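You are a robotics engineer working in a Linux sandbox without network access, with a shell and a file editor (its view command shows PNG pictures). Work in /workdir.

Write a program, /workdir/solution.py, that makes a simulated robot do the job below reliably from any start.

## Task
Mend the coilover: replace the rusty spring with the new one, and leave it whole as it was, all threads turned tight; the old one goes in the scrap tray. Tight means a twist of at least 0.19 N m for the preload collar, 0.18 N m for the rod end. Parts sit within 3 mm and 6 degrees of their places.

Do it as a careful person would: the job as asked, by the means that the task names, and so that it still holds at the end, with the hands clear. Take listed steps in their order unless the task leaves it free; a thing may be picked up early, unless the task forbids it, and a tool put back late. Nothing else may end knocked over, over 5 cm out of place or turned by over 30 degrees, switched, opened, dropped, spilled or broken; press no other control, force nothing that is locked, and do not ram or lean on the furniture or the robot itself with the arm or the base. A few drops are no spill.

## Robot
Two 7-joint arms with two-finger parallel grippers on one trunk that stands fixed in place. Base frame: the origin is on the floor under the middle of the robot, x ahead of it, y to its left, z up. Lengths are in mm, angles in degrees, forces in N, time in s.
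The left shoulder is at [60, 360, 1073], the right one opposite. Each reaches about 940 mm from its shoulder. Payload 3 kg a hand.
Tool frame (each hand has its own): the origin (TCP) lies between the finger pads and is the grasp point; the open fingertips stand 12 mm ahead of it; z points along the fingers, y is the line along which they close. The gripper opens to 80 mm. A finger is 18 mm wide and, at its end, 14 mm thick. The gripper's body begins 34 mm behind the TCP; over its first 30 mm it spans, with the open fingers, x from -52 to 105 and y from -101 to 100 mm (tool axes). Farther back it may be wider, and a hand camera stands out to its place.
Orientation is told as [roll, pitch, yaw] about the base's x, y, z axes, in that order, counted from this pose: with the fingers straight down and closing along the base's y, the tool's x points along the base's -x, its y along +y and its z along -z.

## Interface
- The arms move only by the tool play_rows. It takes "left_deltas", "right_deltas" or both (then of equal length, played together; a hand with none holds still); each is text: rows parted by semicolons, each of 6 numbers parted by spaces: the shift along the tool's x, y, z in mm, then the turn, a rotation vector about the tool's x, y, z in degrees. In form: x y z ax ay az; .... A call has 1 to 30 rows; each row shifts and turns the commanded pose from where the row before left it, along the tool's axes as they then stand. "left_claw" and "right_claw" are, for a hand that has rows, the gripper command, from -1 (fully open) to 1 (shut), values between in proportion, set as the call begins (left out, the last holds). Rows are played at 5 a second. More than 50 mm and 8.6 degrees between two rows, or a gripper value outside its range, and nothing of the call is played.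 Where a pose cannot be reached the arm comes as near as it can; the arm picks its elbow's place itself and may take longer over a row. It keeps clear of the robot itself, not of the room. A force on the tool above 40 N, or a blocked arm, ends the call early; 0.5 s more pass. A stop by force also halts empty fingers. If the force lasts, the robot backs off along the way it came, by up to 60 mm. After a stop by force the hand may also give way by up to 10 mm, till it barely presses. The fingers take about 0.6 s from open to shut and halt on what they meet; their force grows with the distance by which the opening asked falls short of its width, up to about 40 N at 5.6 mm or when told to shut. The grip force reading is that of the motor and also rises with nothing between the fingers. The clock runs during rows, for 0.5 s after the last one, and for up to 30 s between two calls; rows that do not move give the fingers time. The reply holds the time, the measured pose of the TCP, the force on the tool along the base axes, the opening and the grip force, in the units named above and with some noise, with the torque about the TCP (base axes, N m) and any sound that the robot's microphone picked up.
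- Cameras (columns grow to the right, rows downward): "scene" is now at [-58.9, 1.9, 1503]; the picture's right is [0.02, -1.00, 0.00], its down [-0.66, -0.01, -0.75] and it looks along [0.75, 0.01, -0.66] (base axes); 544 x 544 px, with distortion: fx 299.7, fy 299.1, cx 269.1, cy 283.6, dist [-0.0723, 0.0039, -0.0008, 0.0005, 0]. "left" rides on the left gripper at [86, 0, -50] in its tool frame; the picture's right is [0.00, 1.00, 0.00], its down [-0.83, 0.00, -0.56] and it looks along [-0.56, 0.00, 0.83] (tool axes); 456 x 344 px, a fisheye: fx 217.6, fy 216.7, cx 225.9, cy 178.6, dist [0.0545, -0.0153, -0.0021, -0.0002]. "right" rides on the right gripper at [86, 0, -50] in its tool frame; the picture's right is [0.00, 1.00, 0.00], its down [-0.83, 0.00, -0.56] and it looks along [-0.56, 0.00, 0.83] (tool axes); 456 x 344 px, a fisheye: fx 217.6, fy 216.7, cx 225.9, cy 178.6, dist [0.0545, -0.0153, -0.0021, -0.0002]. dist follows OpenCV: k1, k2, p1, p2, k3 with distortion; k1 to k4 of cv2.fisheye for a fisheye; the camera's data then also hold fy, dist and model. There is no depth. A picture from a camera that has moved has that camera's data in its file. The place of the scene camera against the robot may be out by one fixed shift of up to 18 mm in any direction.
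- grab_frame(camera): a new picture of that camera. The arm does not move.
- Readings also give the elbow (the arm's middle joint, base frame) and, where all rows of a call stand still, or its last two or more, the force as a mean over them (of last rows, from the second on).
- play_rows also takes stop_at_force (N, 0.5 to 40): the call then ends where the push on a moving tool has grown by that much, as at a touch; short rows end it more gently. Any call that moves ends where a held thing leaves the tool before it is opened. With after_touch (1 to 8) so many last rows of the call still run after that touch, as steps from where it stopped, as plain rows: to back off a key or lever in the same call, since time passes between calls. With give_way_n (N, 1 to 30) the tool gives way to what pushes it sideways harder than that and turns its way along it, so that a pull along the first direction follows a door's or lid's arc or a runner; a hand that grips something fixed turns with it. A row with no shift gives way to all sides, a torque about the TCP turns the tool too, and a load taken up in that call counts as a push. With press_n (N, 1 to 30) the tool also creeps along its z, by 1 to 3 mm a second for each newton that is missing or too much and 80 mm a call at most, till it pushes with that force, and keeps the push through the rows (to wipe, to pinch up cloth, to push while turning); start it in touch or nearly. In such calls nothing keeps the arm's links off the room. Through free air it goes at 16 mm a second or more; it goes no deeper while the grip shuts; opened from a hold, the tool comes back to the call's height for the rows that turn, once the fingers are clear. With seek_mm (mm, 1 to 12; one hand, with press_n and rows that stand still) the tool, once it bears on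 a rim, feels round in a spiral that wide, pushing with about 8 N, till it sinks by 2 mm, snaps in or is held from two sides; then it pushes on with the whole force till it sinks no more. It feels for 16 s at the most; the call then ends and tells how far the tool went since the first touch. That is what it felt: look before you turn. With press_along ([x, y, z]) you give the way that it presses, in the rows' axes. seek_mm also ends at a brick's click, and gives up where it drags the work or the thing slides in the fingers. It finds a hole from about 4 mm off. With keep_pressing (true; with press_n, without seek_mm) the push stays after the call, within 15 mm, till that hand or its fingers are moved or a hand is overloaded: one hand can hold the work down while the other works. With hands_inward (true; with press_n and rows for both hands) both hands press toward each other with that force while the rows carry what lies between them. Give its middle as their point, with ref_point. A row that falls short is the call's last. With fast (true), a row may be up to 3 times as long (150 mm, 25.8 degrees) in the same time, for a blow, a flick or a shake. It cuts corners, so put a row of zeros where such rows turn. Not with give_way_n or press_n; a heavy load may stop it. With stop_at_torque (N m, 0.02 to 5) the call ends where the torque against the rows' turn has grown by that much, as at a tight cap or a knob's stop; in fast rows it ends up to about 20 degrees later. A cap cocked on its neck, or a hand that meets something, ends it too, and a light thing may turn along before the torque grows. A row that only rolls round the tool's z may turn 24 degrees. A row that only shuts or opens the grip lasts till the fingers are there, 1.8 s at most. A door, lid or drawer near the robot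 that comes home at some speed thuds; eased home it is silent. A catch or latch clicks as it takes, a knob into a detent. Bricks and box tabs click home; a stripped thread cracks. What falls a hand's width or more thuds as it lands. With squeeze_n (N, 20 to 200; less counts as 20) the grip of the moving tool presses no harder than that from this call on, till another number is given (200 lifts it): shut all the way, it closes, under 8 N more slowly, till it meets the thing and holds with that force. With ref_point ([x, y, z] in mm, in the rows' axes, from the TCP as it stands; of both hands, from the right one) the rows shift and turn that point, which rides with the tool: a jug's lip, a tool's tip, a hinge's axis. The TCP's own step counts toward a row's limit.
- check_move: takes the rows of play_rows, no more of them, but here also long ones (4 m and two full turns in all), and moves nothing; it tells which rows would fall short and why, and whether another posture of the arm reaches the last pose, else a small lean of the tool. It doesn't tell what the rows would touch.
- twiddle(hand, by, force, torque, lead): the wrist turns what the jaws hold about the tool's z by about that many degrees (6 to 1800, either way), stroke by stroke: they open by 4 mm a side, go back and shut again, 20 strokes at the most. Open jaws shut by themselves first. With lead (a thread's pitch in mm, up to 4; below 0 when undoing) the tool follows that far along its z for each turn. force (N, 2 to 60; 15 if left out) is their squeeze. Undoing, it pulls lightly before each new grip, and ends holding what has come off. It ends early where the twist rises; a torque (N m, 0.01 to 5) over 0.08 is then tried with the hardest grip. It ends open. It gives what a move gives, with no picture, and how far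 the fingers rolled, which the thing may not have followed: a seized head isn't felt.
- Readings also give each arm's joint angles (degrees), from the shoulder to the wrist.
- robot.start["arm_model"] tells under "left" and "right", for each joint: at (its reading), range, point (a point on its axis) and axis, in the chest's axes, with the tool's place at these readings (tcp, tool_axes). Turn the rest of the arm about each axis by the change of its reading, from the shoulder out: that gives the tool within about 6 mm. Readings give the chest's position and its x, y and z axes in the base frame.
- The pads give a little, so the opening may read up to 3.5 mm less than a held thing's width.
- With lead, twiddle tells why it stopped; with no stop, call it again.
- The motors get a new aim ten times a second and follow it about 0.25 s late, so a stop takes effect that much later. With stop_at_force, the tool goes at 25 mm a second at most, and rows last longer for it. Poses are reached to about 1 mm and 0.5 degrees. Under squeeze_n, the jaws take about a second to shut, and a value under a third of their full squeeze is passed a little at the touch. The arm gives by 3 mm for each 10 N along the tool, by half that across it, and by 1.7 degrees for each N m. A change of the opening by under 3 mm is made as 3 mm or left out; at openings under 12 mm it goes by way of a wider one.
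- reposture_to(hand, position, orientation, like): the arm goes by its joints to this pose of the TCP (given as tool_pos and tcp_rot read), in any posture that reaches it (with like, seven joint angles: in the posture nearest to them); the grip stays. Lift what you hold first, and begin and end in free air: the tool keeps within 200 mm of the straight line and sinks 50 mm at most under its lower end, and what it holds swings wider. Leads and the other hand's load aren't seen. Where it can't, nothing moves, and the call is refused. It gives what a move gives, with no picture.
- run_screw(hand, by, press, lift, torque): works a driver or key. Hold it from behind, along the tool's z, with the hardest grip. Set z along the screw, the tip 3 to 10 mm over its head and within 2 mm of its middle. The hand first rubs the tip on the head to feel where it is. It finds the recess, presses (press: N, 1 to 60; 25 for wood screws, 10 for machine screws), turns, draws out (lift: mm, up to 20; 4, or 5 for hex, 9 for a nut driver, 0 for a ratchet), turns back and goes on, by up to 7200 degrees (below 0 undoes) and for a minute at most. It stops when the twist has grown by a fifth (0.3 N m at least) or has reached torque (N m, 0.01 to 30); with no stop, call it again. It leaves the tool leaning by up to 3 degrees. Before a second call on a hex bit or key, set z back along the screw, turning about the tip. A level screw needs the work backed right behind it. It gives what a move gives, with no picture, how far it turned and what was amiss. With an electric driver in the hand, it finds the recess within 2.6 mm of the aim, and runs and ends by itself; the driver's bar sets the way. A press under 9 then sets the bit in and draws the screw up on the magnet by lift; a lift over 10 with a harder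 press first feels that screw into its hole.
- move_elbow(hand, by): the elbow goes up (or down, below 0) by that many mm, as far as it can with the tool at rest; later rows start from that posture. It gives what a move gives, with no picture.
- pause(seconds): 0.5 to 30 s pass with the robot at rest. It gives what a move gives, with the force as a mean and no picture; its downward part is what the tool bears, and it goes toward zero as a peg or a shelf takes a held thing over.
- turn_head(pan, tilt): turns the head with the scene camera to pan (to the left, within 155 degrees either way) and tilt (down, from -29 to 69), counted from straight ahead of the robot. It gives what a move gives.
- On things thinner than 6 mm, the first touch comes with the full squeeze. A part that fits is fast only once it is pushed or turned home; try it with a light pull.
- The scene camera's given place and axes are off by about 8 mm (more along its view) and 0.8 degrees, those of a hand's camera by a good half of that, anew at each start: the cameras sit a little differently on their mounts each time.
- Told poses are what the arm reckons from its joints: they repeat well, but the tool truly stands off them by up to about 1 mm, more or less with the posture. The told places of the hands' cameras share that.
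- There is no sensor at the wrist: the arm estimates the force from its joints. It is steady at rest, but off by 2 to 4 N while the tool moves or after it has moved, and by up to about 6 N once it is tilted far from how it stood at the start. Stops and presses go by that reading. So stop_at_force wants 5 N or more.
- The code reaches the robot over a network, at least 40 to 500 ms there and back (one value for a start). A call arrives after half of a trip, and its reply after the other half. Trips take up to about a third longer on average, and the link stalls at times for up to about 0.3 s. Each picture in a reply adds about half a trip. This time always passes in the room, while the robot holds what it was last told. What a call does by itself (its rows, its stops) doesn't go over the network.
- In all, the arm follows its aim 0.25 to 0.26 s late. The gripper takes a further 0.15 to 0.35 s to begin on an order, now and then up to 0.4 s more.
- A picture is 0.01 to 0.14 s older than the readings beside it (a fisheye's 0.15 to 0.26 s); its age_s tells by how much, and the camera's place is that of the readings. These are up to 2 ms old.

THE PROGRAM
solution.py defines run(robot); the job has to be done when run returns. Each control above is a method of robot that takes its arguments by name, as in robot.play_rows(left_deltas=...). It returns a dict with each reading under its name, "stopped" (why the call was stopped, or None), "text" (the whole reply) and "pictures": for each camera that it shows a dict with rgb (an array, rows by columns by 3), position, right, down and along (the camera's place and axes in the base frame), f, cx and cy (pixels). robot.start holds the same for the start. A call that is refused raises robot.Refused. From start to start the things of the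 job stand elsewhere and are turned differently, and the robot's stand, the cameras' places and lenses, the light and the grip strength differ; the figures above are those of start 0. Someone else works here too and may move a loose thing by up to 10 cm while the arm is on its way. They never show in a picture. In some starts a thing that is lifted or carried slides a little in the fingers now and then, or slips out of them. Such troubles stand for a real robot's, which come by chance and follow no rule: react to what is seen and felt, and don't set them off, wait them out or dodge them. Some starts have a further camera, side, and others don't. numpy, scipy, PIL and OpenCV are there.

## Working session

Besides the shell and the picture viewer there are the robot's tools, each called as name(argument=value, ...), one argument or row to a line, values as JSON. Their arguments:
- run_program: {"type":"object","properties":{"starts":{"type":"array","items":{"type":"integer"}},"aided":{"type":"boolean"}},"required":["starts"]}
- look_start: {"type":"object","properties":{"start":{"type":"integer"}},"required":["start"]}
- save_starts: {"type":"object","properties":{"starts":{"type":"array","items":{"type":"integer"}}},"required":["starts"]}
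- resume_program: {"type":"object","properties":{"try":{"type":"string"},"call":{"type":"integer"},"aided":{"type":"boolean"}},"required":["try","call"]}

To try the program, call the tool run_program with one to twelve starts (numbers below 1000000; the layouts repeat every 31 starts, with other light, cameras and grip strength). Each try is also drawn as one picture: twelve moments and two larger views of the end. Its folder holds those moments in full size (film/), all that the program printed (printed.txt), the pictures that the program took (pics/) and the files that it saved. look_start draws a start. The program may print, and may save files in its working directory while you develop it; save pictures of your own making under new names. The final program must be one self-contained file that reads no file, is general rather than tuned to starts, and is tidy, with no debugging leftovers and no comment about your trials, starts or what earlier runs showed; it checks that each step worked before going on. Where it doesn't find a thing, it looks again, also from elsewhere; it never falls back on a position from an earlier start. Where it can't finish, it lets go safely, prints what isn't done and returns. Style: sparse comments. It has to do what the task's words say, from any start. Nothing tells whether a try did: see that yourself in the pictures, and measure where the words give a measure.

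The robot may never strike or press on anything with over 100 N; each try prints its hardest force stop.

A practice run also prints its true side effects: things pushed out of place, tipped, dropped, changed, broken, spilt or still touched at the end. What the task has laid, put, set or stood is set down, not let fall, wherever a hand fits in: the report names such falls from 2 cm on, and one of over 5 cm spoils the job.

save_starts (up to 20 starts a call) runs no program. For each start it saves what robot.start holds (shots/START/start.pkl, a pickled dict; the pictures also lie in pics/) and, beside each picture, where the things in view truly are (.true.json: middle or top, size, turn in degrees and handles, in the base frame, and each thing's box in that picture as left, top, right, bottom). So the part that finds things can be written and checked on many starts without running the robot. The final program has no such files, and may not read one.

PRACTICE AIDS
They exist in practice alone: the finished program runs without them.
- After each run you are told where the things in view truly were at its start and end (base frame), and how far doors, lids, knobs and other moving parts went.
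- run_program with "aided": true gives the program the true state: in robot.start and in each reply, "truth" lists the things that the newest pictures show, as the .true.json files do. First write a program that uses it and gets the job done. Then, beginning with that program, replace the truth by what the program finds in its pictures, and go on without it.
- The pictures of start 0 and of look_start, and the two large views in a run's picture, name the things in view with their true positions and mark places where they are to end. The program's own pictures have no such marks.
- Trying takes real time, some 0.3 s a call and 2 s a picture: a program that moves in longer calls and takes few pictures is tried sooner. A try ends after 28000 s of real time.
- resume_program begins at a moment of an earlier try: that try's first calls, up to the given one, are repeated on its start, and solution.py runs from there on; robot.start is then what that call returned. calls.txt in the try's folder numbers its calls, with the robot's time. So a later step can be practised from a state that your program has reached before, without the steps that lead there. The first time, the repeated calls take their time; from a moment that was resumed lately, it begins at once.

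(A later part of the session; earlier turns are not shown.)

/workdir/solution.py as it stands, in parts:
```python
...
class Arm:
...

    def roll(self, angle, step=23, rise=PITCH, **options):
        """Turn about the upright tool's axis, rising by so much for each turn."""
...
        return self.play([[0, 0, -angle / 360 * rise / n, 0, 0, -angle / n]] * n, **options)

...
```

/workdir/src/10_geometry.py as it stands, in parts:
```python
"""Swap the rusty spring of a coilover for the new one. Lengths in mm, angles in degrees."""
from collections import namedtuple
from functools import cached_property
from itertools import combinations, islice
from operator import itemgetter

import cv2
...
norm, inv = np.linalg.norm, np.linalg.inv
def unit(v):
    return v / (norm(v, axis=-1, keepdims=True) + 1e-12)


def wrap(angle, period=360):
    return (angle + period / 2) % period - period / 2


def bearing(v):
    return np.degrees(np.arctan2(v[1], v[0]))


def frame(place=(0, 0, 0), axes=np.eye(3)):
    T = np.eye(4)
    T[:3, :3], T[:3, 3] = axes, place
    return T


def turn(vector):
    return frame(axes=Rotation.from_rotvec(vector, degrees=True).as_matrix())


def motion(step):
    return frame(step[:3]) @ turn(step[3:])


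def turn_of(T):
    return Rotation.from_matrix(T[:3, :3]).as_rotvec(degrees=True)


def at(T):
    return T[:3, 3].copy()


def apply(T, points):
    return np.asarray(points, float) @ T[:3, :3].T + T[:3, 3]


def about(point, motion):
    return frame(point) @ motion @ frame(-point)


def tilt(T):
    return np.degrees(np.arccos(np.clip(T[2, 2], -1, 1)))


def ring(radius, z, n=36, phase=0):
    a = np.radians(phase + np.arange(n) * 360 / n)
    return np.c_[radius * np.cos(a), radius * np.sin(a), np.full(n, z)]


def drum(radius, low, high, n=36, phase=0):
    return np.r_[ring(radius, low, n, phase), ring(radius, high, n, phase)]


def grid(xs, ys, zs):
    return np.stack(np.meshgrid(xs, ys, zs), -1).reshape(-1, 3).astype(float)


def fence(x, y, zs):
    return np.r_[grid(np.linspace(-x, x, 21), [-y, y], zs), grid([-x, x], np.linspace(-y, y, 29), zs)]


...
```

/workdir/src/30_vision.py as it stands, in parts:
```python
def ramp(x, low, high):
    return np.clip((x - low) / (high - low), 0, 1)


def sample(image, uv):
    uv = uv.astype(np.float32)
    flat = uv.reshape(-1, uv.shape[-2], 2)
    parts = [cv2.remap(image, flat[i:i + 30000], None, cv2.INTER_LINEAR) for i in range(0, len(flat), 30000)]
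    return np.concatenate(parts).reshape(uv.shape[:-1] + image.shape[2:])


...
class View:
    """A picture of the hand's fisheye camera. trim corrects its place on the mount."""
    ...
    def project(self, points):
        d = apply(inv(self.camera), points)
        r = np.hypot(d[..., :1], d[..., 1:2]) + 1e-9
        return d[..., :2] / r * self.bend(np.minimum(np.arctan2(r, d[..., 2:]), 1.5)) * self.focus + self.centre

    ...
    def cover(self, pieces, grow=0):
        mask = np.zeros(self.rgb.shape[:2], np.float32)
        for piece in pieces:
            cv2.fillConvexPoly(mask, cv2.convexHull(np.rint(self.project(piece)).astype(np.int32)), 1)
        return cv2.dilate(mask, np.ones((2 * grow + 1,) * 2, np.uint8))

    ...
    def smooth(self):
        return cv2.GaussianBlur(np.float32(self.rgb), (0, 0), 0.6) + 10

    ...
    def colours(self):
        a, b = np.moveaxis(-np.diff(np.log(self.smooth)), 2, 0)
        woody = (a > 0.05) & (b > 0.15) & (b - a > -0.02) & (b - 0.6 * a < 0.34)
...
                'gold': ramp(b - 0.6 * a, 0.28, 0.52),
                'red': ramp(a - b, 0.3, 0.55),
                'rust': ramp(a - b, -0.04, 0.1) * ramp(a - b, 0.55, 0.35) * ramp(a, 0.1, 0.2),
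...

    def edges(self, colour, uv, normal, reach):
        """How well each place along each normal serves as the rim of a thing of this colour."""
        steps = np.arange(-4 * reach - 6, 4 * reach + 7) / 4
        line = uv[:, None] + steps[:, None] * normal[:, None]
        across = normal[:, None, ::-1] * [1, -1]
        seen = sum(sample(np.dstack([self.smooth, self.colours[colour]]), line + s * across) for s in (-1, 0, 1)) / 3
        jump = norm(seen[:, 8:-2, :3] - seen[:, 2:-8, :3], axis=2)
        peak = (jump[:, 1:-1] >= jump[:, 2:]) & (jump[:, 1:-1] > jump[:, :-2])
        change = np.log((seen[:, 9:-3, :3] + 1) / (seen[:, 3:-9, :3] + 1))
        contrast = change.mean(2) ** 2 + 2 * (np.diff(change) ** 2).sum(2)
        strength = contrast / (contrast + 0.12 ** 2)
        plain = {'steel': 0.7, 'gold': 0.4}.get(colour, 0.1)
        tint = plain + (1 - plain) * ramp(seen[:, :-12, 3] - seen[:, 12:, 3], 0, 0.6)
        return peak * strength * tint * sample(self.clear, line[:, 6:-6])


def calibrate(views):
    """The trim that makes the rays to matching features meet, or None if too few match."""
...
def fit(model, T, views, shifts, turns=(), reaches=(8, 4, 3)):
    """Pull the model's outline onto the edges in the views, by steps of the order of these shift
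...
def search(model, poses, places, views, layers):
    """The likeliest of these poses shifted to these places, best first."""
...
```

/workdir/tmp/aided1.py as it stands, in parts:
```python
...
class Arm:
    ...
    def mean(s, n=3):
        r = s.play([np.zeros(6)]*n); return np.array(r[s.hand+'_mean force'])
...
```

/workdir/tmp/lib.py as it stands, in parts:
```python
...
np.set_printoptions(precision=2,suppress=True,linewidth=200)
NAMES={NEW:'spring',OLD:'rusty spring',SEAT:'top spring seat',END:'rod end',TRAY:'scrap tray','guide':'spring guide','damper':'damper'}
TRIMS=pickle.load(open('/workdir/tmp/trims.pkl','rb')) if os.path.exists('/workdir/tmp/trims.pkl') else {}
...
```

View /workdir/tmp/m.png

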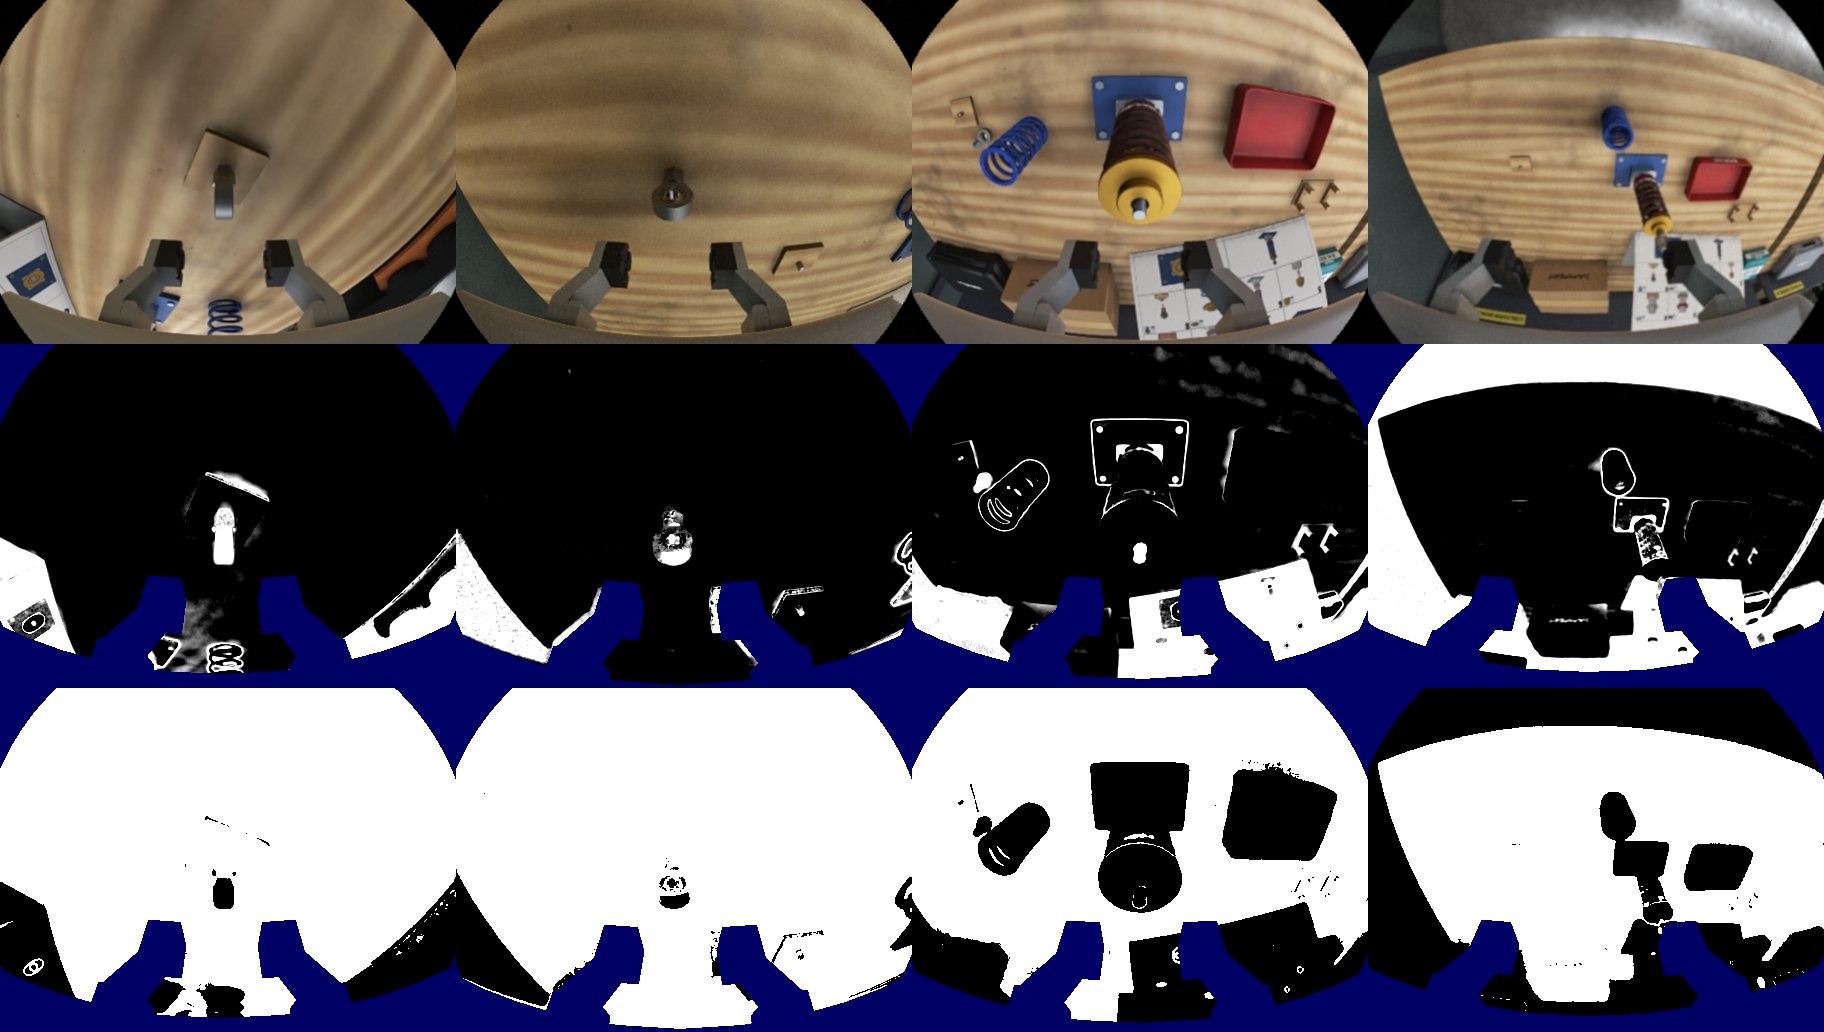

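```bash
cd /workdir && python3 - <<'E'
s=open('src/30_vision.py').read()
a=s.index("        a, b = np.moveaxis(-np.diff"); b=s.index("    def edges(")
s=s[:a]+'''        a, b = np.moveaxis(-np.diff(np.log(self.smooth)), 2, 0)
        woody = (a > 0.05) & (b > 0.15) & (b - a > -0.02) & (b - 0.6 * a < 0.34)
        vivid = np.hypot(a, b) / np.median(np.r_[np.hypot(a, b)[woody], 0.35]).item()
        light = self.smooth.mean(2)
        shade, crease = (light / (cv2.medianBlur(np.uint8(light - 10), n) + np.float32(10)) for n in (51, 7))
        blue = ramp(a + b, 0, -0.45)
        grey = np.maximum(ramp(vivid, 0.75, 0.45), ramp(shade, 0.8, 0.55) * ramp(abs(b - a - 0.05), 0.2, 0.1))
        return {'blue': blue,
                'gold': ramp(b - 0.6 * a, 0.28, 0.52),
                'red': ramp(a - b, 0.3, 0.55),
                'rust': ramp(a - b, -0.04, 0.1) * ramp(a - b, 0.55, 0.35) * ramp(a, 0.1, 0.2),
                'steel': grey * (1 - cv2.dilate(blue, np.ones((5, 5)))),
                'wood': np.float32(woody & (crease > 0.88))}

'''+s[b:]
open('src/30_vision.py','w').write(s)
E
cat > src/20_models.py <<'E'
class Model:
    """Shells of convex pieces; the origin is the middle of the foot and z points up."""

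    def __init__(self, colour, proof, shells, spins=(0,), fallen=None):
        self.colour, self.proof, self.shells, self.spins = colour, proof, shells, spins
        self.points = np.concatenate([piece for shell in shells for piece in shell])
        self.cloud = self.points[np.unique(np.rint(self.points / 6), axis=0, return_index=True)[1]]
        ways = np.r_[ring(1, 0, 12), ring(1, 1, 12, 15), ring(1, -1, 12, 15), [Z, -Z]]
        self.hull = self.points[np.unique((self.points @ ways.T).argmax(0))]
        self.middle = self.points[:, 2].max() / 2 * Z
        self.rests = [np.eye(4)]
        if fallen:
            T = turn(fallen * X) @ frame(-self.middle)
            self.rests.append(frame(-self.lowest(T) * Z) @ T)

    def lowest(self, T):
        return apply(T, self.points)[:, 2].min()


def wire(low, high, turns):
    loop = apply(frame(23.6 * X) @ turn(90 * X), ring(3, 0, 12))
    loops = [apply(turn(360 * turns * s * Z), loop) + (low + s * (high - low)) * Z
             for s in np.linspace(0, 1, 24 * turns + 1)]
    return [np.r_[a, b] for a, b in zip(loops, loops[1:])]


NEW, OLD, SEAT, END, TRAY = 'new spring', 'rusty spring', 'spring seat', 'rod end', 'scrap tray'
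COIL = [wire(3, 3, 1) + wire(3.5, 104.7, 6) + wire(105, 105, 1)]
EYE = np.r_[apply(frame(30 * Z) @ turn(90 * X), drum(12.8, -5, 5)), grid([-6.5, 6.5], [-5, 5], [16])]
MODELS = {
    NEW: Model('blue', 0.28, COIL, range(0, 360, 60), 90),
    OLD: Model('rust', 0.22, COIL, range(0, 360, 60), 90),
    SEAT: Model('gold', 0.2, [[drum(19, 0, 6.4)], [drum(26.2, 6.4, 10.5)], [drum(14, 10.5, 19)],
                              [ring(5.25, 19)], [ring(5.25, 0)]], fallen=180),
    END: Model('steel', 0.32, [[drum(7.8, 0, 16, 6, 30)], [EYE]], range(0, 180, 30), 96),
    TRAY: Model('red', 0.25, [[fence(59, 84, [0, 20, 40])]]),
}
PLATE = Model('blue', 0.2, [[fence(46, 62, [0, 6])]])
ROD = Model('steel', 0.25, [[drum(4, 0, 9)]])
BLOCK = fence(21, 28, range(0, 55, 9))
DAMPER = np.concatenate([ring(np.interp(z, [80, 88, 142, 165, 166], [27, 17, 17, 11, 5]), z, 18)
                         for z in range(58, 209, 6)])
HOME = {NEW: 79, OLD: 79, SEAT: 180.3, END: 199.3}  # height of each part's foot over the bench
ROD_TIP, THREAD, PITCH = 208, 7.5, 1.25

Grasp = namedtuple('Grasp', 'pose width touch')


def grasps(height, leans, spins, width, pad=(0, 0), touch=False):
    """Tool poses in the part's frame that put the point pad (tool x, z) on its axis at this height."""
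    return [Grasp(hand(height * Z, spin, lean) @ frame([-pad[0], 0, -pad[1]]), width, touch)
            for lean in leans for spin in spins]


AROUND, FACES, RIM = range(0, 360, 15), (0, 180), (90, 270)
OTHER_END = about(MODELS[NEW].middle, turn(180 * X))
BY_END = grasps(93, (35, 42, 50, 0, -20), AROUND, 53) + grasps(98, (57,), AROUND, 53, (-3, 6))
BY_END += [g._replace(pose=OTHER_END @ g.pose) for g in BY_END]
BY_SIDE = [g for height in (20, 54, 88) for g in grasps(height, (-130, -90, -50, 90), AROUND, 53)]
FITTING = {NEW: BY_END, OLD: BY_END,
           SEAT: grasps(23.6, (0,), AROUND, 28, touch=True),
           END: grasps(31.5, (0,), FACES, 12)}
SHIFTING = {NEW: BY_END + BY_SIDE, OLD: BY_END + BY_SIDE,
            SEAT: FITTING[SEAT] + grasps(8.5, (0, 30), AROUND, 53, (2, 5.5), True)
            + grasps(8.5, (180, -150), AROUND, 53, (2, 3.5), True),
            END: FITTING[END] + grasps(35, (30, -30), FACES, 12) + grasps(31.5, (0, 35, -35), RIM, 26)
            + grasps(31, (-62, 130), RIM, 26, (5.5, 8), True) + grasps(31, (-96, 96), RIM, 26, (0, 7), True)}


E
cat >> src/10_geometry.py <<'E'
def hand(place, yaw=0, lean=0):
    """The tool pointing down, then leaning ahead along its yaw with the camera on the low side."""
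    return frame(place) @ turn(yaw * Z) @ turn((180 - lean) * Y)


def raised(T, height):
    return frame(height * Z) @ T


E
cat > src/40_arm.py <<'E'
SHOULDER = np.array([60, -360, 1073.0])
REACH, TWIST = 713, 155
HAND = np.array([[0, y, z, 24] for y in range(-80, 81, 20) for z in (-55, -82)]
                + [[0, 0, z, 50] for z in (-135, -170, -205, -240)]
                + [[-48, y, z, 7] for y in (-11, 11) for z in (-48, -62, -75)]
                + [[88, 0, -64, 22], [55, 0, -80, 12], [0, -75, -135, 27]], float)
FINGER = np.array([[x, 7, z, 7] for x in (-3, 3) for z in (6, -2)] + [[0, 15, -14, 9], [0, 19, -27, 10]], float)


def lean_of(T):
    return unit(np.cross(T[:3, 2], Z)) * (180 - tilt(T))


def middle_yaw(place):
    return bearing(place - SHOULDER) + 43


def twist_of(T):
    """The tool's yaw, counted from the middle of the wrist's range."""
    return wrap(bearing(-(turn(-lean_of(T)) @ T)[:, 0]) - middle_yaw(at(T)))


def wrist_of(T):
    knuckle = at(T) - 207 * T[:3, 2]
    axle = unit(np.cross(T[:3, 2], SHOULDER - knuckle))
    return knuckle + 88 * np.cross(axle, T[:3, 2]), axle


def stretch(T):
    return norm(wrist_of(T)[0] - SHOULDER)


def within_reach(T, spare=15):
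    inward = unit((SHOULDER - at(T)) * [1, 1, 0])
    for _ in range(4):
        T = frame(inward * max(0, stretch(T) - REACH + spare)) @ T
    return T


def balls(T, gap):
    """Centres and radii of balls around the fingers (first), the hand, the wrist and the forearm."""
    finger = FINGER + [0, gap / 2, 0, 0]
    tool = np.r_[finger, finger * [1, -1, 1, 1], HAND]
    wrist, axle = wrist_of(T)
    back = unit(unit(SHOULDER - wrist) + 0.25 * Z)
    arm = [wrist + a * axle + b * back for a in (-60, 0, 60) for b in (0, 60, 120)]
    return np.r_[apply(T, tool[:, :3]), arm], np.r_[tool[:, 3], [58] * len(arm)]


def line(start, goal, step=40, swing=8):
    a, b = (np.r_[at(T), lean_of(T), twist_of(T) + middle_yaw(at(T))] for T in (start, goal))
    d = b - a
    n = int(max(norm(d[:3]) / step, (norm(d[3:6]) + abs(d[6])) / swing)) + 1
    return [motion(s[:6]) @ hand(0 * Z, s[6]) for s in np.linspace(a, b, n + 1)[1:]]


def rows_text(rows):
    return '; '.join(' '.join(f'{v:.3f}' for v in row) for row in rows)


class Arm:
    """The right arm; it alone reaches the coilover."""

    REST = [np.zeros(6)]

    def __init__(self, robot):
        self.robot, self.trim = robot, np.zeros(6)
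        self.read(robot.start)

    def read(self, reply):
        axes = Rotation.from_euler('xyz', reply['right_tcp_rot'], degrees=True).as_matrix()
        self.pose = frame(reply['right_tool_pos'], axes) @ turn(180 * Y)
        self.gap, self.torque = reply['right_finger_gap'], reply['right_ft_torque'][2]

    def play(self, rows, gap=None, **stops):
        """Whether all the rows were played to their end."""
        if gap is not None:
            stops['right_claw'] = float(np.clip(1 - gap / 40, -1, 1))
        for i in range(0, len(rows), 30):
            reply = self.robot.play_rows(right_deltas=rows_text(rows[i:i + 30]), **stops)
            self.read(reply)
            if reply['stopped'] or 'out of reach' in reply['text']:
                return False
        return True

    def rows(self, poses):
        steps = [inv(a) @ b for a, b in zip([self.pose] + poses, poses)]
        return [np.r_[at(step), turn_of(step)] for step in steps]

    def path(self, stations, step=40, swing=8):
        return [T for a, b in zip([self.pose] + stations, stations) for T in line(a, b, step, swing)]

    def can(self, stations):
        try:
            reply = self.robot.check_move(right_deltas=rows_text(self.rows(self.path(stations, 150, 24))))
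        except self.robot.Refused:
            return False
        return 'every row is in reach' in reply['text']

    def move(self, *stations, step=40, **options):
        return self.play(self.rows(self.path(list(stations), step)) + 2 * self.REST, **options)

    def feel(self, goal, force=6):
        """Move gently; whether the goal was reached without a touch."""
        return self.move(goal, step=4, stop_at_force=force)

    def roll(self, angle, step=22, **options):
        """Turn about the upright tool's axis, rising as the thread does."""
        n = int(abs(angle) / step) + 1
        return self.play([[0, 0, -angle / 360 * PITCH / n, 0, 0, -angle / n]] * n, **options)

    def jaws(self, gap):
        self.play(self.REST, gap)

    def look(self):
        return View(self.robot.grab_frame(camera='right')['pictures']['right'], self.pose, self.gap, self.trim)


E
cat > src/50_bench.py <<'E'
class Retry(Exception):
    """The step went wrong and has to be begun again."""


class Bench:
    """What is known of the things on the bench."""

    def __init__(self, rig):
        self.rig, self.where = rig, {}

    @property
    def level(self):
        return self.rig[2, 3]

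    def home(self, name):
        return raised(self.rig, HOME[name])

    def on_damper(self, T):
        return norm((at(T) - at(self.rig))[:2]) < 15 and T[2, 3] > self.level + 60

    def lift(self, name, T):
        """How far the part has to rise from T to be carried off."""
        return max(0, self.level + ROD_TIP + 10 - MODELS[name].lowest(T)) if self.on_damper(T) else 25

    def obstacles(self, but=None):
        rig = np.r_[DAMPER, BLOCK, grid(range(-46, 47, 7), range(-62, 63, 7), [5])]
        things = [apply(T, MODELS[name].cloud) for name, T in self.where.items() if name != but]
        return cKDTree(np.concatenate([apply(self.rig, rig)] + things))

    def room(self, obstacles, T, gap, load=None):
        centres, radii = balls(T, gap)
        over_bench = (centres[:, 2] - radii - self.level)[2 * len(FINGER):].min()
        if load is not None:
            centres, radii = np.r_[centres, apply(T, load)], np.r_[radii, np.zeros(len(load))]
        return min(over_bench, (obstacles.query(centres, distance_upper_bound=100)[0] - radii).min())

    def layers(self, name, views):
        fixed = [BLOCK, drum(29, 50, 192 if name == END else 165)] + [PLATE.points] * (name == NEW)
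        pieces = [apply(self.rig, piece) for piece in fixed]
        weights = [view.clear * (1 - view.cover(pieces, 2)) for view in views]
        return [np.dstack([w * view.colours[MODELS[name].colour], w]) for view, w in zip(views, weights)]

    def match(self, name, T, views):
        """The pose near T that fits the views best, and how well."""
        model, axis = MODELS[name], T[:3, 2]
        turns = [10 * Z] + [20 * axis] * (name in (NEW, OLD))
        T, _ = fit(model, T, views, [4 * X, 4 * Y], turns, (10, 4))
        return fit(model, T, views, [X, Y, 0.1 * len(views) ** 2 * Z], [t / 3 for t in turns], (3,))

    def on_axis(self, name, views, heights):
        """The pose on the damper, at about one of these heights over its home, that fits best."""
        model = MODELS[name]
        starts = [raised(self.home(name), h) @ turn(spin * Z) for h in heights for spin in model.spins]
        T, _ = max((fit(model, T, views, [0.7 * X, 0.7 * Y, 2 * Z], [15 * Z], (8, 3)) for T in starts), key=itemgetter(1))
        return fit(model, T, views, [0.3 * X, 0.3 * Y, Z], [3 * Z], (3,))

    def on_bench(self, name, views, not_at=()):
        """The resting pose anywhere on the bench that fits best."""
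        model = MODELS[name]
        places = grid(range(400, 1080, 6), range(-850, 400, 6), [self.level])
        for place in not_at:
            places = places[norm((places - place)[:, :2], axis=1) > 25]
        coil = name in (NEW, OLD)
        poses = []
        for rest in model.rests:
            headings = 360 if name == END else 180 if name == TRAY or (coil and tilt(rest)) else 1
            poses += [turn(a * Z) @ rest for a in range(0, headings, 20)]
        best = None, 0
        for T in search(model, poses, places, views, self.layers(name, views))[:5 if coil else 16]:
            for spin in model.spins if coil else [0]:
                best = max(best, self.match(name, T @ turn(spin * Z), views), key=itemgetter(1))
        return best

    def chart(self, views):
        """Note how far each point of the bench is from anything but bare wood."""
        self.cells = grid(range(400, 1000, 2), range(-800, 200, 2), [self.level]).reshape(500, 300, 3)
        bare = [sample(view.colours['wood'] * view.clear, view.project(self.cells)) > 0.5 for view in views]
        self.space = 2 * np.max([cv2.distanceTransform(np.uint8(b), cv2.DIST_L2, 5) for b in bare], axis=0)

    def free_spot(self, name):
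        cells, space = self.cells[::5, ::5].reshape(-1, 3), self.space[::5, ::5].ravel()
        space = np.minimum(space + 15, cKDTree(self.obstacles(name).data[:, :2]).query(cells[:, :2])[0])
        awkward = np.maximum(abs(norm((cells - SHOULDER)[:, :2], axis=1) - 640) - 60, 0)
        return cells[(np.minimum(space, 130) - awkward - 0.15 * norm(cells - at(self.rig), axis=1)).argmax()]


E
cat > src/60_job.py <<'E'
class Handler:
    """Finds, takes, carries and sets down loose parts."""

    def __init__(self, robot):
        self.robot, self.arm = robot, Arm(robot)
        self.bench = self.held = None
        self.not_at, self.blocked = [], []

    @property
    def part(self):
        return self.arm.pose @ self.hold

    def check_grip(self):
        if self.held and self.arm.gap < 3:
            name, self.bench.where[self.held], self.held = self.held, self.part, None
            self.fell(name)
            raise Retry(f'the {name} slipped out of the fingers')

    def fell(self, name):
        self.last_seen[name] = self.bench.where.pop(name)

    def move(self, *stations, **options):
        done = self.arm.move(*stations, **options)
        self.check_grip()
        return done

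    def feel(self, goal, force=6):
        done = self.arm.feel(goal, force)
        self.check_grip()
        return done

    def travel(self, goal, gap=None, then=()):
        """Go to goal clear of everything; False if there is no such way, or none on to the poses in then."""
        bench, start = self.bench, self.arm.pose
        obstacles = bench.obstacles()
        load = apply(self.hold, MODELS[self.held].cloud) if self.held else None

        def room(T):
            return bench.room(obstacles, T, max(gap or 0, self.arm.gap), load)

        needed = [min(room(T), 20) - 2 for T in (start, goal)]

        def is_free(T):
            away = [n + 0.25 * norm(at(T) - at(end)) for n, end in zip(needed, (start, goal))]
            return stretch(T) < REACH + 3 and room(T) > min(20, *away) - 1

        low, high = sorted([start[2, 3], goal[2, 3]])
        refused = 0
        for height in [(low + high) / 2, *np.arange(high, bench.level + 430, 35)]:
            vias = [within_reach(raised(T, height - T[2, 3]), 3) for T in (start, goal) if T[2, 3] < height - 1]
            if height < low + 60 and low < bench.level + 120 and height < high:
                continue
            if all(map(is_free, self.arm.path(vias + [goal], 15, 8))):
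                if self.arm.can([*vias, goal, *then]):
                    if not self.move(*vias, goal, gap=gap):
                        raise Retry('the arm was stopped on its way')
                    return True
                refused += 1
                if refused == 2:
                    break
        return False

    def vantages(self, place):
        bench = self.bench
        around = [place] + [at(bench.rig) + d for d in ([-150, -60, 0], [0, -220, 0], [-20, 160, 0], [-200, -330, 0])]
        for height, turns in ((270, (0, 70)), (330, (-50, 140))):
            for target in around:
                for yaw in bearing(target - SHOULDER) + np.array(turns):
                    T = hand([*target[:2], bench.level + height], yaw, 8)
                    yield within_reach(T @ frame(70 * X))

    def recognise(self, name, views):
        """Whether the views show the part; its pose is noted if they do."""
        bench, proof = self.bench, MODELS[name].proof
        known = bench.where.get(name)
        last = self.last_seen.get(name) if known is None else known
        T, quality = None, 0
        if last is not None and bench.on_damper(last):
            T, quality = bench.on_axis(name, views, (0, 6) if known is None else [known[2, 3] - bench.home(name)[2, 3]])
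        elif known is not None:
            T, quality = bench.match(name, known, views)
        if quality < proof:
            T, quality = bench.on_bench(name, views, self.not_at)
        if quality >= proof:
            bench.where[name] = T
        return quality >= proof

    def locate(self, name):
        """Look for a part whose place isn't known, from one side after another."""
        if name in self.bench.where:
            return
        views = []
        for T in self.vantages(at(self.last_seen.get(name, self.bench.rig))):
            if self.travel(T, None if self.held else 80):
                views.append(self.arm.look())
                if len(views) > 1 and self.recognise(name, views[-2:]):
                    return
        self.not_at = []
        raise Retry(f'the {name} is nowhere to be seen')

    def confirm(self, name):
        """Look at the part anew, and begin again if it is no longer about where it was."""
        before = self.bench.where[name]
        if not self.recognise(name, [self.arm.look()]):
            self.not_at.append(apply(before, MODELS[name].middle))
            self.fell(name)
            raise Retry(f'the {name} is not where it was')
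        now = self.bench.where[name]
        twins = [now @ turn(a * Z) for a in (FACES if name == END else [0])]
        now = self.bench.where[name] = min(twins, key=lambda T: norm(turn_of(inv(before) @ T)))
        ends = [0 * Z, 2 * MODELS[name].middle]
        if norm(apply(now, ends) - apply(before, ends), axis=1).max() > 10:
            raise Retry(f'the {name} has moved')

    def effort(self, obstacles, T, gap, rise):
        """How awkward it is to work at this tool pose and to rise from it; inf if it can't be done."""
        lean, far = 180 - tilt(T), max(stretch(T), stretch(raised(T, rise)))
        if abs(T[2, 1]) > 0.2 or lean > 70 or far > REACH or abs(twist_of(T)) > TWIST:
            return np.inf
        room = min(self.bench.room(obstacles, raised(T, h), gap) for h in (0, 20, 45))
        if room < 0:
            return np.inf
        return lean / 40 + abs(twist_of(T) + 43) / 100 + 8 * abs(T[2, 1]) + 3 * ramp(room, 20, 0) + ramp(far, 700, REACH)

    def placings(self, name, hold, gap, goals):
        """The goals that can be served with the part held like this, easiest first."""
        obstacles = self.bench.obstacles(name)
        rated = [(self.effort(obstacles, goal @ inv(hold), gap, self.bench.lift(name, goal)), goal) for goal in goals]
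        return [goal for effort, goal in sorted(rated, key=itemgetter(0)) if effort < np.inf]

    def pick(self, name, choices, goals):
        """Grip the part so that it can be brought to one of the goals; False if no grasp allows that."""
        bench, T = self.bench, self.bench.where[name]
        obstacles, rise = bench.obstacles(name), max(bench.lift(name, T), 40)
        rated = [(self.effort(obstacles, T @ g.pose, opening(g.width), rise)
                  + sum(5 * np.allclose(T @ g.pose, B, atol=[0.3, 0.3, 0.3, 8]) for B in self.blocked), g) for g in choices]
        usable = (g for effort, g in sorted(rated, key=itemgetter(0))
                  if effort < np.inf and self.placings(name, inv(g.pose), opening(g.width), goals))
        for grasp in islice(usable, 10):
            if self.travel(raised(T @ grasp.pose, 40), opening(grasp.width), [T @ grasp.pose]):
                self.close_on(name, grasp)
                return True
        return False

    def close_on(self, name, grasp):
        arm, where = self.arm, self.bench.where

        def aim():
            self.confirm(name)
            spins = np.array(FACES) if name == END else np.arange(360)
            return min((where[name] @ turn(a * Z) @ grasp.pose for a in spins), key=lambda T: -np.trace(inv(T) @ arm.pose))

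        T = aim()
        arm.move(frame([*at(T)[:2], arm.pose[2, 3]], T[:3, :3]))
        if arm.feel(raised(T, 3)):
            T = aim()
            arm.feel(raised(T, 2.5))
            if not arm.feel(raised(T, -4 * grasp.touch)):
                arm.move(raised(arm.pose, 0.9))
        if norm(at(arm.pose) - at(T)) > 4.6:
            self.blocked.append(T)
            raise Retry(f'the fingers met something on the way to the {name}')
        arm.jaws(0)
        if not -4 < arm.gap - grasp.width < 1.5:
            self.blocked.append(T)
            arm.jaws(opening(grasp.width))
            raise Retry(f'the fingers did not close on the {name} as they should')
        offset = at(inv(T) @ arm.pose) * [1, 0, 1]
        self.hold = frame(-offset) @ inv(T) @ where.pop(name)
        self.held, self.width, self.slid, self.not_at = name, grasp.width, False, []
        self.sighting = self.gauge(self.hold, arm.look())
        if name != END:
            self.hold = self.sighting[0]

    def gauge(self, hold, view, doubt=1):
        """The held part's pose in the tool's frame, and how well it fits."""
        x, y, z = view.tool[:3, :3].T
        T = view.tool @ hold
        turns = [2 * doubt * y] + [x, 4 * T[:3, 2]] * (self.held in (NEW, OLD))
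        T, quality = fit(MODELS[self.held], T, [view], [doubt * x, 0.5 * y, doubt * z], turns, (4 * doubt, 4, 3))
        return inv(view.tool) @ T, quality

    def has_slid(self):
        """Look at the held part; whether it has shifted in the fingers since the last look."""
        view, (before, reference) = self.arm.look(), self.sighting
        now, quality = self.gauge(before, view)
        if quality < 0.7 * reference:
            slides = grid([-8, 0, 8], [0], [-4, 4, 11, 18])
            far = max((self.gauge(frame(s) @ before, view, 3) for s in slides), key=itemgetter(1))
            if far[1] > 1.2 * quality:
                now, quality = far
        hull = MODELS[self.held].hull
        shift = norm(view.project(apply(view.tool @ now, hull)) - view.project(apply(view.tool @ before, hull)), axis=1)
        if shift.mean() < 2:
            return False
        self.hold, self.sighting, self.slid = now, (now, quality), True
        return True

    def lift_off(self):
        if not self.move(raised(self.arm.pose, self.bench.lift(self.held, self.part)), step=10):
            raise Retry(f'the {self.held} does not come free')

    def carry(self, goals):
        """Bring the held part over the easiest of the goals, and return that goal."""
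        name = self.held
        for _ in range(4):
            for goal in self.placings(name, self.hold, opening(self.width), goals)[:12]:
                T = goal @ inv(self.hold)
                if self.travel(raised(T, self.bench.lift(name, goal)), then=[T]):
                    break
            else:
                break
            if not self.has_slid():
                return goal
        raise Retry(f'the {name} cannot be brought to its place as it is held')

    def lower(self, goal, beyond=4):
        """Lower the held part until it touches; how far above the goal that is."""
        self.feel(raised(goal, -beyond) @ inv(self.hold))
        return self.part[2, 3] - goal[2, 3]

    def release(self):
        self.bench.where[self.held], self.held = self.part, None
        self.arm.jaws(opening(self.width))
        self.arm.move(within_reach(raised(self.arm.pose, 40), 0), step=15)

    def set_down(self, goals):
        name = self.held
        for _ in range(3):
            goal = self.carry(goals)
            if abs(self.lower(goal, 7)) < 5.5 and not self.has_slid():
                self.release()
                self.bench.where[name] = goal
                return
            self.lift_off()
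        raise Retry(f'the {name} does not come to rest where it should')

    def stagings(self, name, T):
        """Goals at a free spot: first upright, then resting as at T and pointing away from the robot."""
        model, spot = MODELS[name], self.bench.free_spot(name)
        yield [frame(spot) @ turn(a * Z) for a in AROUND]
        if tilt(T) > 45:
            ways = {END: [90], SEAT: AROUND}.get(name, [90, 270])
            spins = FACES if name == END else range(0, 360, 5) if name != SEAT else [0]
            yield [frame(spot) @ turn((bearing(spot - SHOULDER) - a) * Z) @ model.rests[1] @ turn(s * Z)
                   for a in ways for s in spins]

    def take(self, name, goals):
        """Grip the part for fitting it at one of the goals, regrasping by way of the bench where needed."""
        for _ in range(4):
            self.locate(name)
            if self.pick(name, FITTING[name], goals):
                return
            for staged in self.stagings(name, self.bench.where[name]):
                if self.pick(name, SHIFTING[name], staged):
                    self.lift_off()
                    self.set_down(staged)
                    break
            else:
                self.fell(name)
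                break
        raise Retry(f'no grip on the {name} is within reach')

    def clear_hand(self):
        """Put down whatever is held, and get the fingers out from among the things."""
        if self.held:
            self.has_slid()
            self.lift_off()
            for staged in self.stagings(self.held, self.part):
                if self.placings(self.held, self.hold, opening(self.width), staged):
                    return self.set_down(staged)
        elif self.bench:
            self.arm.move(within_reach(raised(self.arm.pose, 30), 0), step=15)


def opening(width):
    return min(width + 28, 80)


E
cat > src/70_steps.py <<'E'
class Mechanic(Handler):
    """The steps of the repair."""

    def __init__(self, robot):
        super().__init__(robot)
        self.last_seen, self.views = {}, []

    def stow_left_arm(self):
        here = frame(self.robot.start['left_tool_pos']) @ turn(180 * Y)
        step = apply(inv(here), [480, 380, 1200]) / 10
        self.robot.play_rows(left_deltas=rows_text([[*step, 0, 0, 0]] * 10))

    def find_seat(self, views):
        """The spring seat, told from other gold things by the rusty spring under it."""
        model = MODELS[SEAT]
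        layers = [np.dstack([view.colours['gold'] * view.clear, view.clear]) for view in views]
        places = grid(range(500, 980, 8), range(-700, 200, 8), range(820, 1040, 8))
        for T in search(model, [np.eye(4)], places, views, layers):
            T, quality = fit(model, T, views, 4 * np.eye(3))
            below = at(T) - np.outer(range(20, 90, 5), Z)
            if quality > 0.15 and max(sample(view.colours['rust'], view.project(below)).mean() for view in views) > 0.3:
                return T

    def add_view(self, T):
        if self.arm.can([T]):
            self.arm.move(T, gap=80)
            self.views.append(self.arm.look())

    def recalibrate(self):
        trim = calibrate(self.views)
        if trim is None:
            raise Retry('the pictures have too little in common to calibrate the camera')
        self.arm.trim = trim

    def survey(self):
        self.bench, self.views, seat = None, [], None
        for y, yaw, lean in ((-420, 75, 20), (-250, 10, 0), (-60, -55, 20), (-560, 0, 10), (60, 40, 10), (-300, 10, 30)):
            self.add_view(hand([640, y, 1120], yaw, lean))
            if len(self.views) >= 3:
                self.recalibrate()
                seat = self.find_seat(self.views)
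                if seat is not None:
                    break
        else:
            raise Retry('the coilover is nowhere to be seen')
        wide, ahead = len(self.views), bearing(at(seat) - SHOULDER)
        for yaw, lean in ((0, 30), (160, 0), (80, 0), (-90, 0)):
            self.add_view(within_reach(hand(at(seat) + 95 * Z, ahead + yaw, lean) @ frame(-lean * Z), 3))
        self.recalibrate()
        near = self.views[wide:]
        seat, quality = fit(MODELS[SEAT], seat, near, 3 * np.eye(3), reaches=(12, 4, 3))
        if len(near) < 2 or quality < 0.15:
            raise Retry('the coilover cannot be seen from close by')
        rigs = [raised(seat, -HOME[SEAT]) @ turn(a * Z) for a in range(-90, 90, 15)]
        bench = Bench(max((fit(PLATE, T, self.views, [], [6 * Z], (8, 3)) for T in rigs), key=itemgetter(1))[0])
        end, quality = bench.on_axis(END, near, [0])
        if quality < 0.25:
            raise Retry('the rod end cannot be made out')
        self.bench, self.heading = bench, bearing(end[:, 0])
        bench.where.update({SEAT: seat, END: end, OLD: bench.on_axis(OLD, near[:1], [0])[0]})
        bench.chart(self.views)
        for name in (NEW, TRAY):
            if not self.recognise(name, self.views[:wide]):
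                self.locate(name)

    def eye_pose(self, height, yaw):
        """The tool pose that grips the rod end when it stands this high over its home."""
        return hand(at(self.bench.home(END)) + (height + FITTING[END][0].pose[2, 3]) * Z, yaw)

    def eye_yaw(self, heading, low):
        """The tool yaw that meets the eye's faces, within half a turn above this twist of the wrist."""
        low += middle_yaw(at(self.bench.rig))
        return low + (heading - low) % 180

    def reach_eye(self, low):
        """Grip the rod end on the rod; returns its height over its home and the tool's yaw."""
        bench = self.bench
        for rise in (40, 25, 0):
            end = bench.where[END]
            height, yaw = end[2, 3] - bench.home(END)[2, 3], self.eye_yaw(bearing(end[:, 0]), low)
            low = yaw - middle_yaw(at(bench.rig)) - 90
            T = self.eye_pose(height + rise, yaw)
            if not (self.travel(T, 40) if rise == 40 else self.feel(T)):
                raise Retry('the fingers do not get down to the rod end')
            if rise == 40:
                self.confirm(END)
        self.grip_eye()
        return height, yaw

    def grip_eye(self):
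        self.arm.jaws(0)
        if not 9 < self.arm.gap < 13.5:
            self.arm.jaws(40)
            raise Retry('the fingers did not close on the faces of the rod end')

    def regrip(self, height, yaw, back):
        """Let go of the eye at this yaw, swing back and grip it again."""
        arm = self.arm
        arm.move(self.eye_pose(height, yaw), gap=40)
        arm.roll(back, rise=0)
        self.grip_eye()

    def is_caught(self):
        """Raise the gripped rod end a little; whether the damper, which stands loose, rises with it."""
        arm = self.arm
        seat, _ = fit(MODELS[SEAT], self.bench.where[SEAT], [arm.look()], [2 * X, 2 * Y])
        arm.play([[0, 0, -3, 0, 0, 0]] * 2 + 2 * arm.REST)
        lifted, _ = fit(MODELS[SEAT], raised(seat, 2), [arm.look()], [0.2 * X, 0.2 * Y, 3 * Z], reaches=(12, 4, 3))
        caught = lifted[2, 3] - seat[2, 3] > 1.5
        if caught:
            arm.play([[0, 0, 3, 0, 0, 0]] * 2)
        return caught

    def is_off(self, name):
        self.locate(name)
        return not self.bench.on_damper(self.bench.where[name])

    def parking(self, name):
        return next(self.stagings(name, np.eye(4)))

    def remove_end(self):
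        if self.is_off(END):
            return
        height, yaw = self.reach_eye(-TWIST - 3)
        angle = self.eye_yaw(yaw + 90, -20) - yaw  # puts the end of the thread in the middle of a stroke
        for _ in range(24):
            if not self.arm.roll(angle):
                self.arm.jaws(40)
                raise Retry('the rod end does not turn')
            height, yaw = height + angle / 360 * PITCH, yaw + angle
            if height > THREAD - 1.2 and not self.is_caught():
                break
            angle = 180 if yaw - 180 > middle_yaw(at(self.bench.rig)) - TWIST else 0
            self.regrip(height, yaw, -angle)
            yaw, angle = yaw - angle, angle or 180
        else:
            self.arm.jaws(40)
            raise Retry('the rod end does not come off')
        del self.bench.where[END]
        self.held, self.hold, self.width = END, inv(FITTING[END][0].pose), FITTING[END][0].width
        self.sighting = self.gauge(self.hold, self.arm.look())
        self.lift_off()
        self.set_down(self.parking(END))

    def remove_seat(self):
        if not self.is_off(SEAT):
            goals = self.parking(SEAT)
            self.take(SEAT, goals)
            self.lift_off()
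            self.set_down(goals)

    def guide_is_down(self):
        """Whether the white guide still covers the top of the red collar."""
        view, collar = self.arm.look(), at(self.bench.home(OLD))
        top = ring(23, -1.5)
        top = top[top @ unit((at(view.camera) - collar) * [1, 1, 0]) > 10]
        return sample(view.colours['red'], view.project(collar + top)).mean() < 0.25

    def shed_guide(self):
        """Raise the rusty spring, shaking off the guide if that sticks in its foot."""
        start = self.arm.pose
        for height in (22, 50):
            self.move(raised(start, height), step=6)
            for radius, level in ((2, 18), (2.5, 12), (3, 20), (3.5, 8), (4, 16), (0, 0)):
                if self.guide_is_down():
                    break
                self.move(*[frame(d) @ start for d in ring(radius, level, 4)[[0, 2, 1, 3, 0, 2, 1, 3]]], step=6)
                if not radius:
                    self.release()
                    raise Retry('the spring guide stays stuck in the rusty spring')
                self.move(raised(start, level), raised(start, height), step=6)

    def in_tray(self, T):
        return (abs(apply(inv(self.bench.where[TRAY]) @ T, MODELS[OLD].hull))[:, :2] < [60, 85]).all()

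    def tray_goals(self):
        tray = self.bench.where[TRAY]
        spots = sorted(apply(tray, grid([-14, 0, 14], [-36, -18, 0, 18, 36], [3])),
                       key=lambda p: norm(p - SHOULDER) + 0.02 * norm(p - at(tray)) ** 2)
        others = cKDTree(self.bench.obstacles(OLD).data[:, :2])
        spot = max(spots, key=lambda p: min(others.query(p[:2])[0], 38))
        return [frame(spot) @ turn(a * Z) for a in AROUND]

    def scrap_spring(self):
        if self.is_off(OLD) and self.in_tray(self.bench.where[OLD]):
            return
        self.locate(TRAY)
        self.take(OLD, self.tray_goals())
        if self.bench.on_damper(self.part):
            self.shed_guide()
        self.lift_off()
        self.carry(self.tray_goals())
        if not self.recognise(TRAY, [self.arm.look()]):
            self.fell(TRAY)
            self.locate(TRAY)
        self.set_down(self.tray_goals())
        self.confirm(OLD)
        if not self.in_tray(self.bench.where[OLD]):
            raise Retry('the rusty spring is not in the tray')

    def is_home(self, name):
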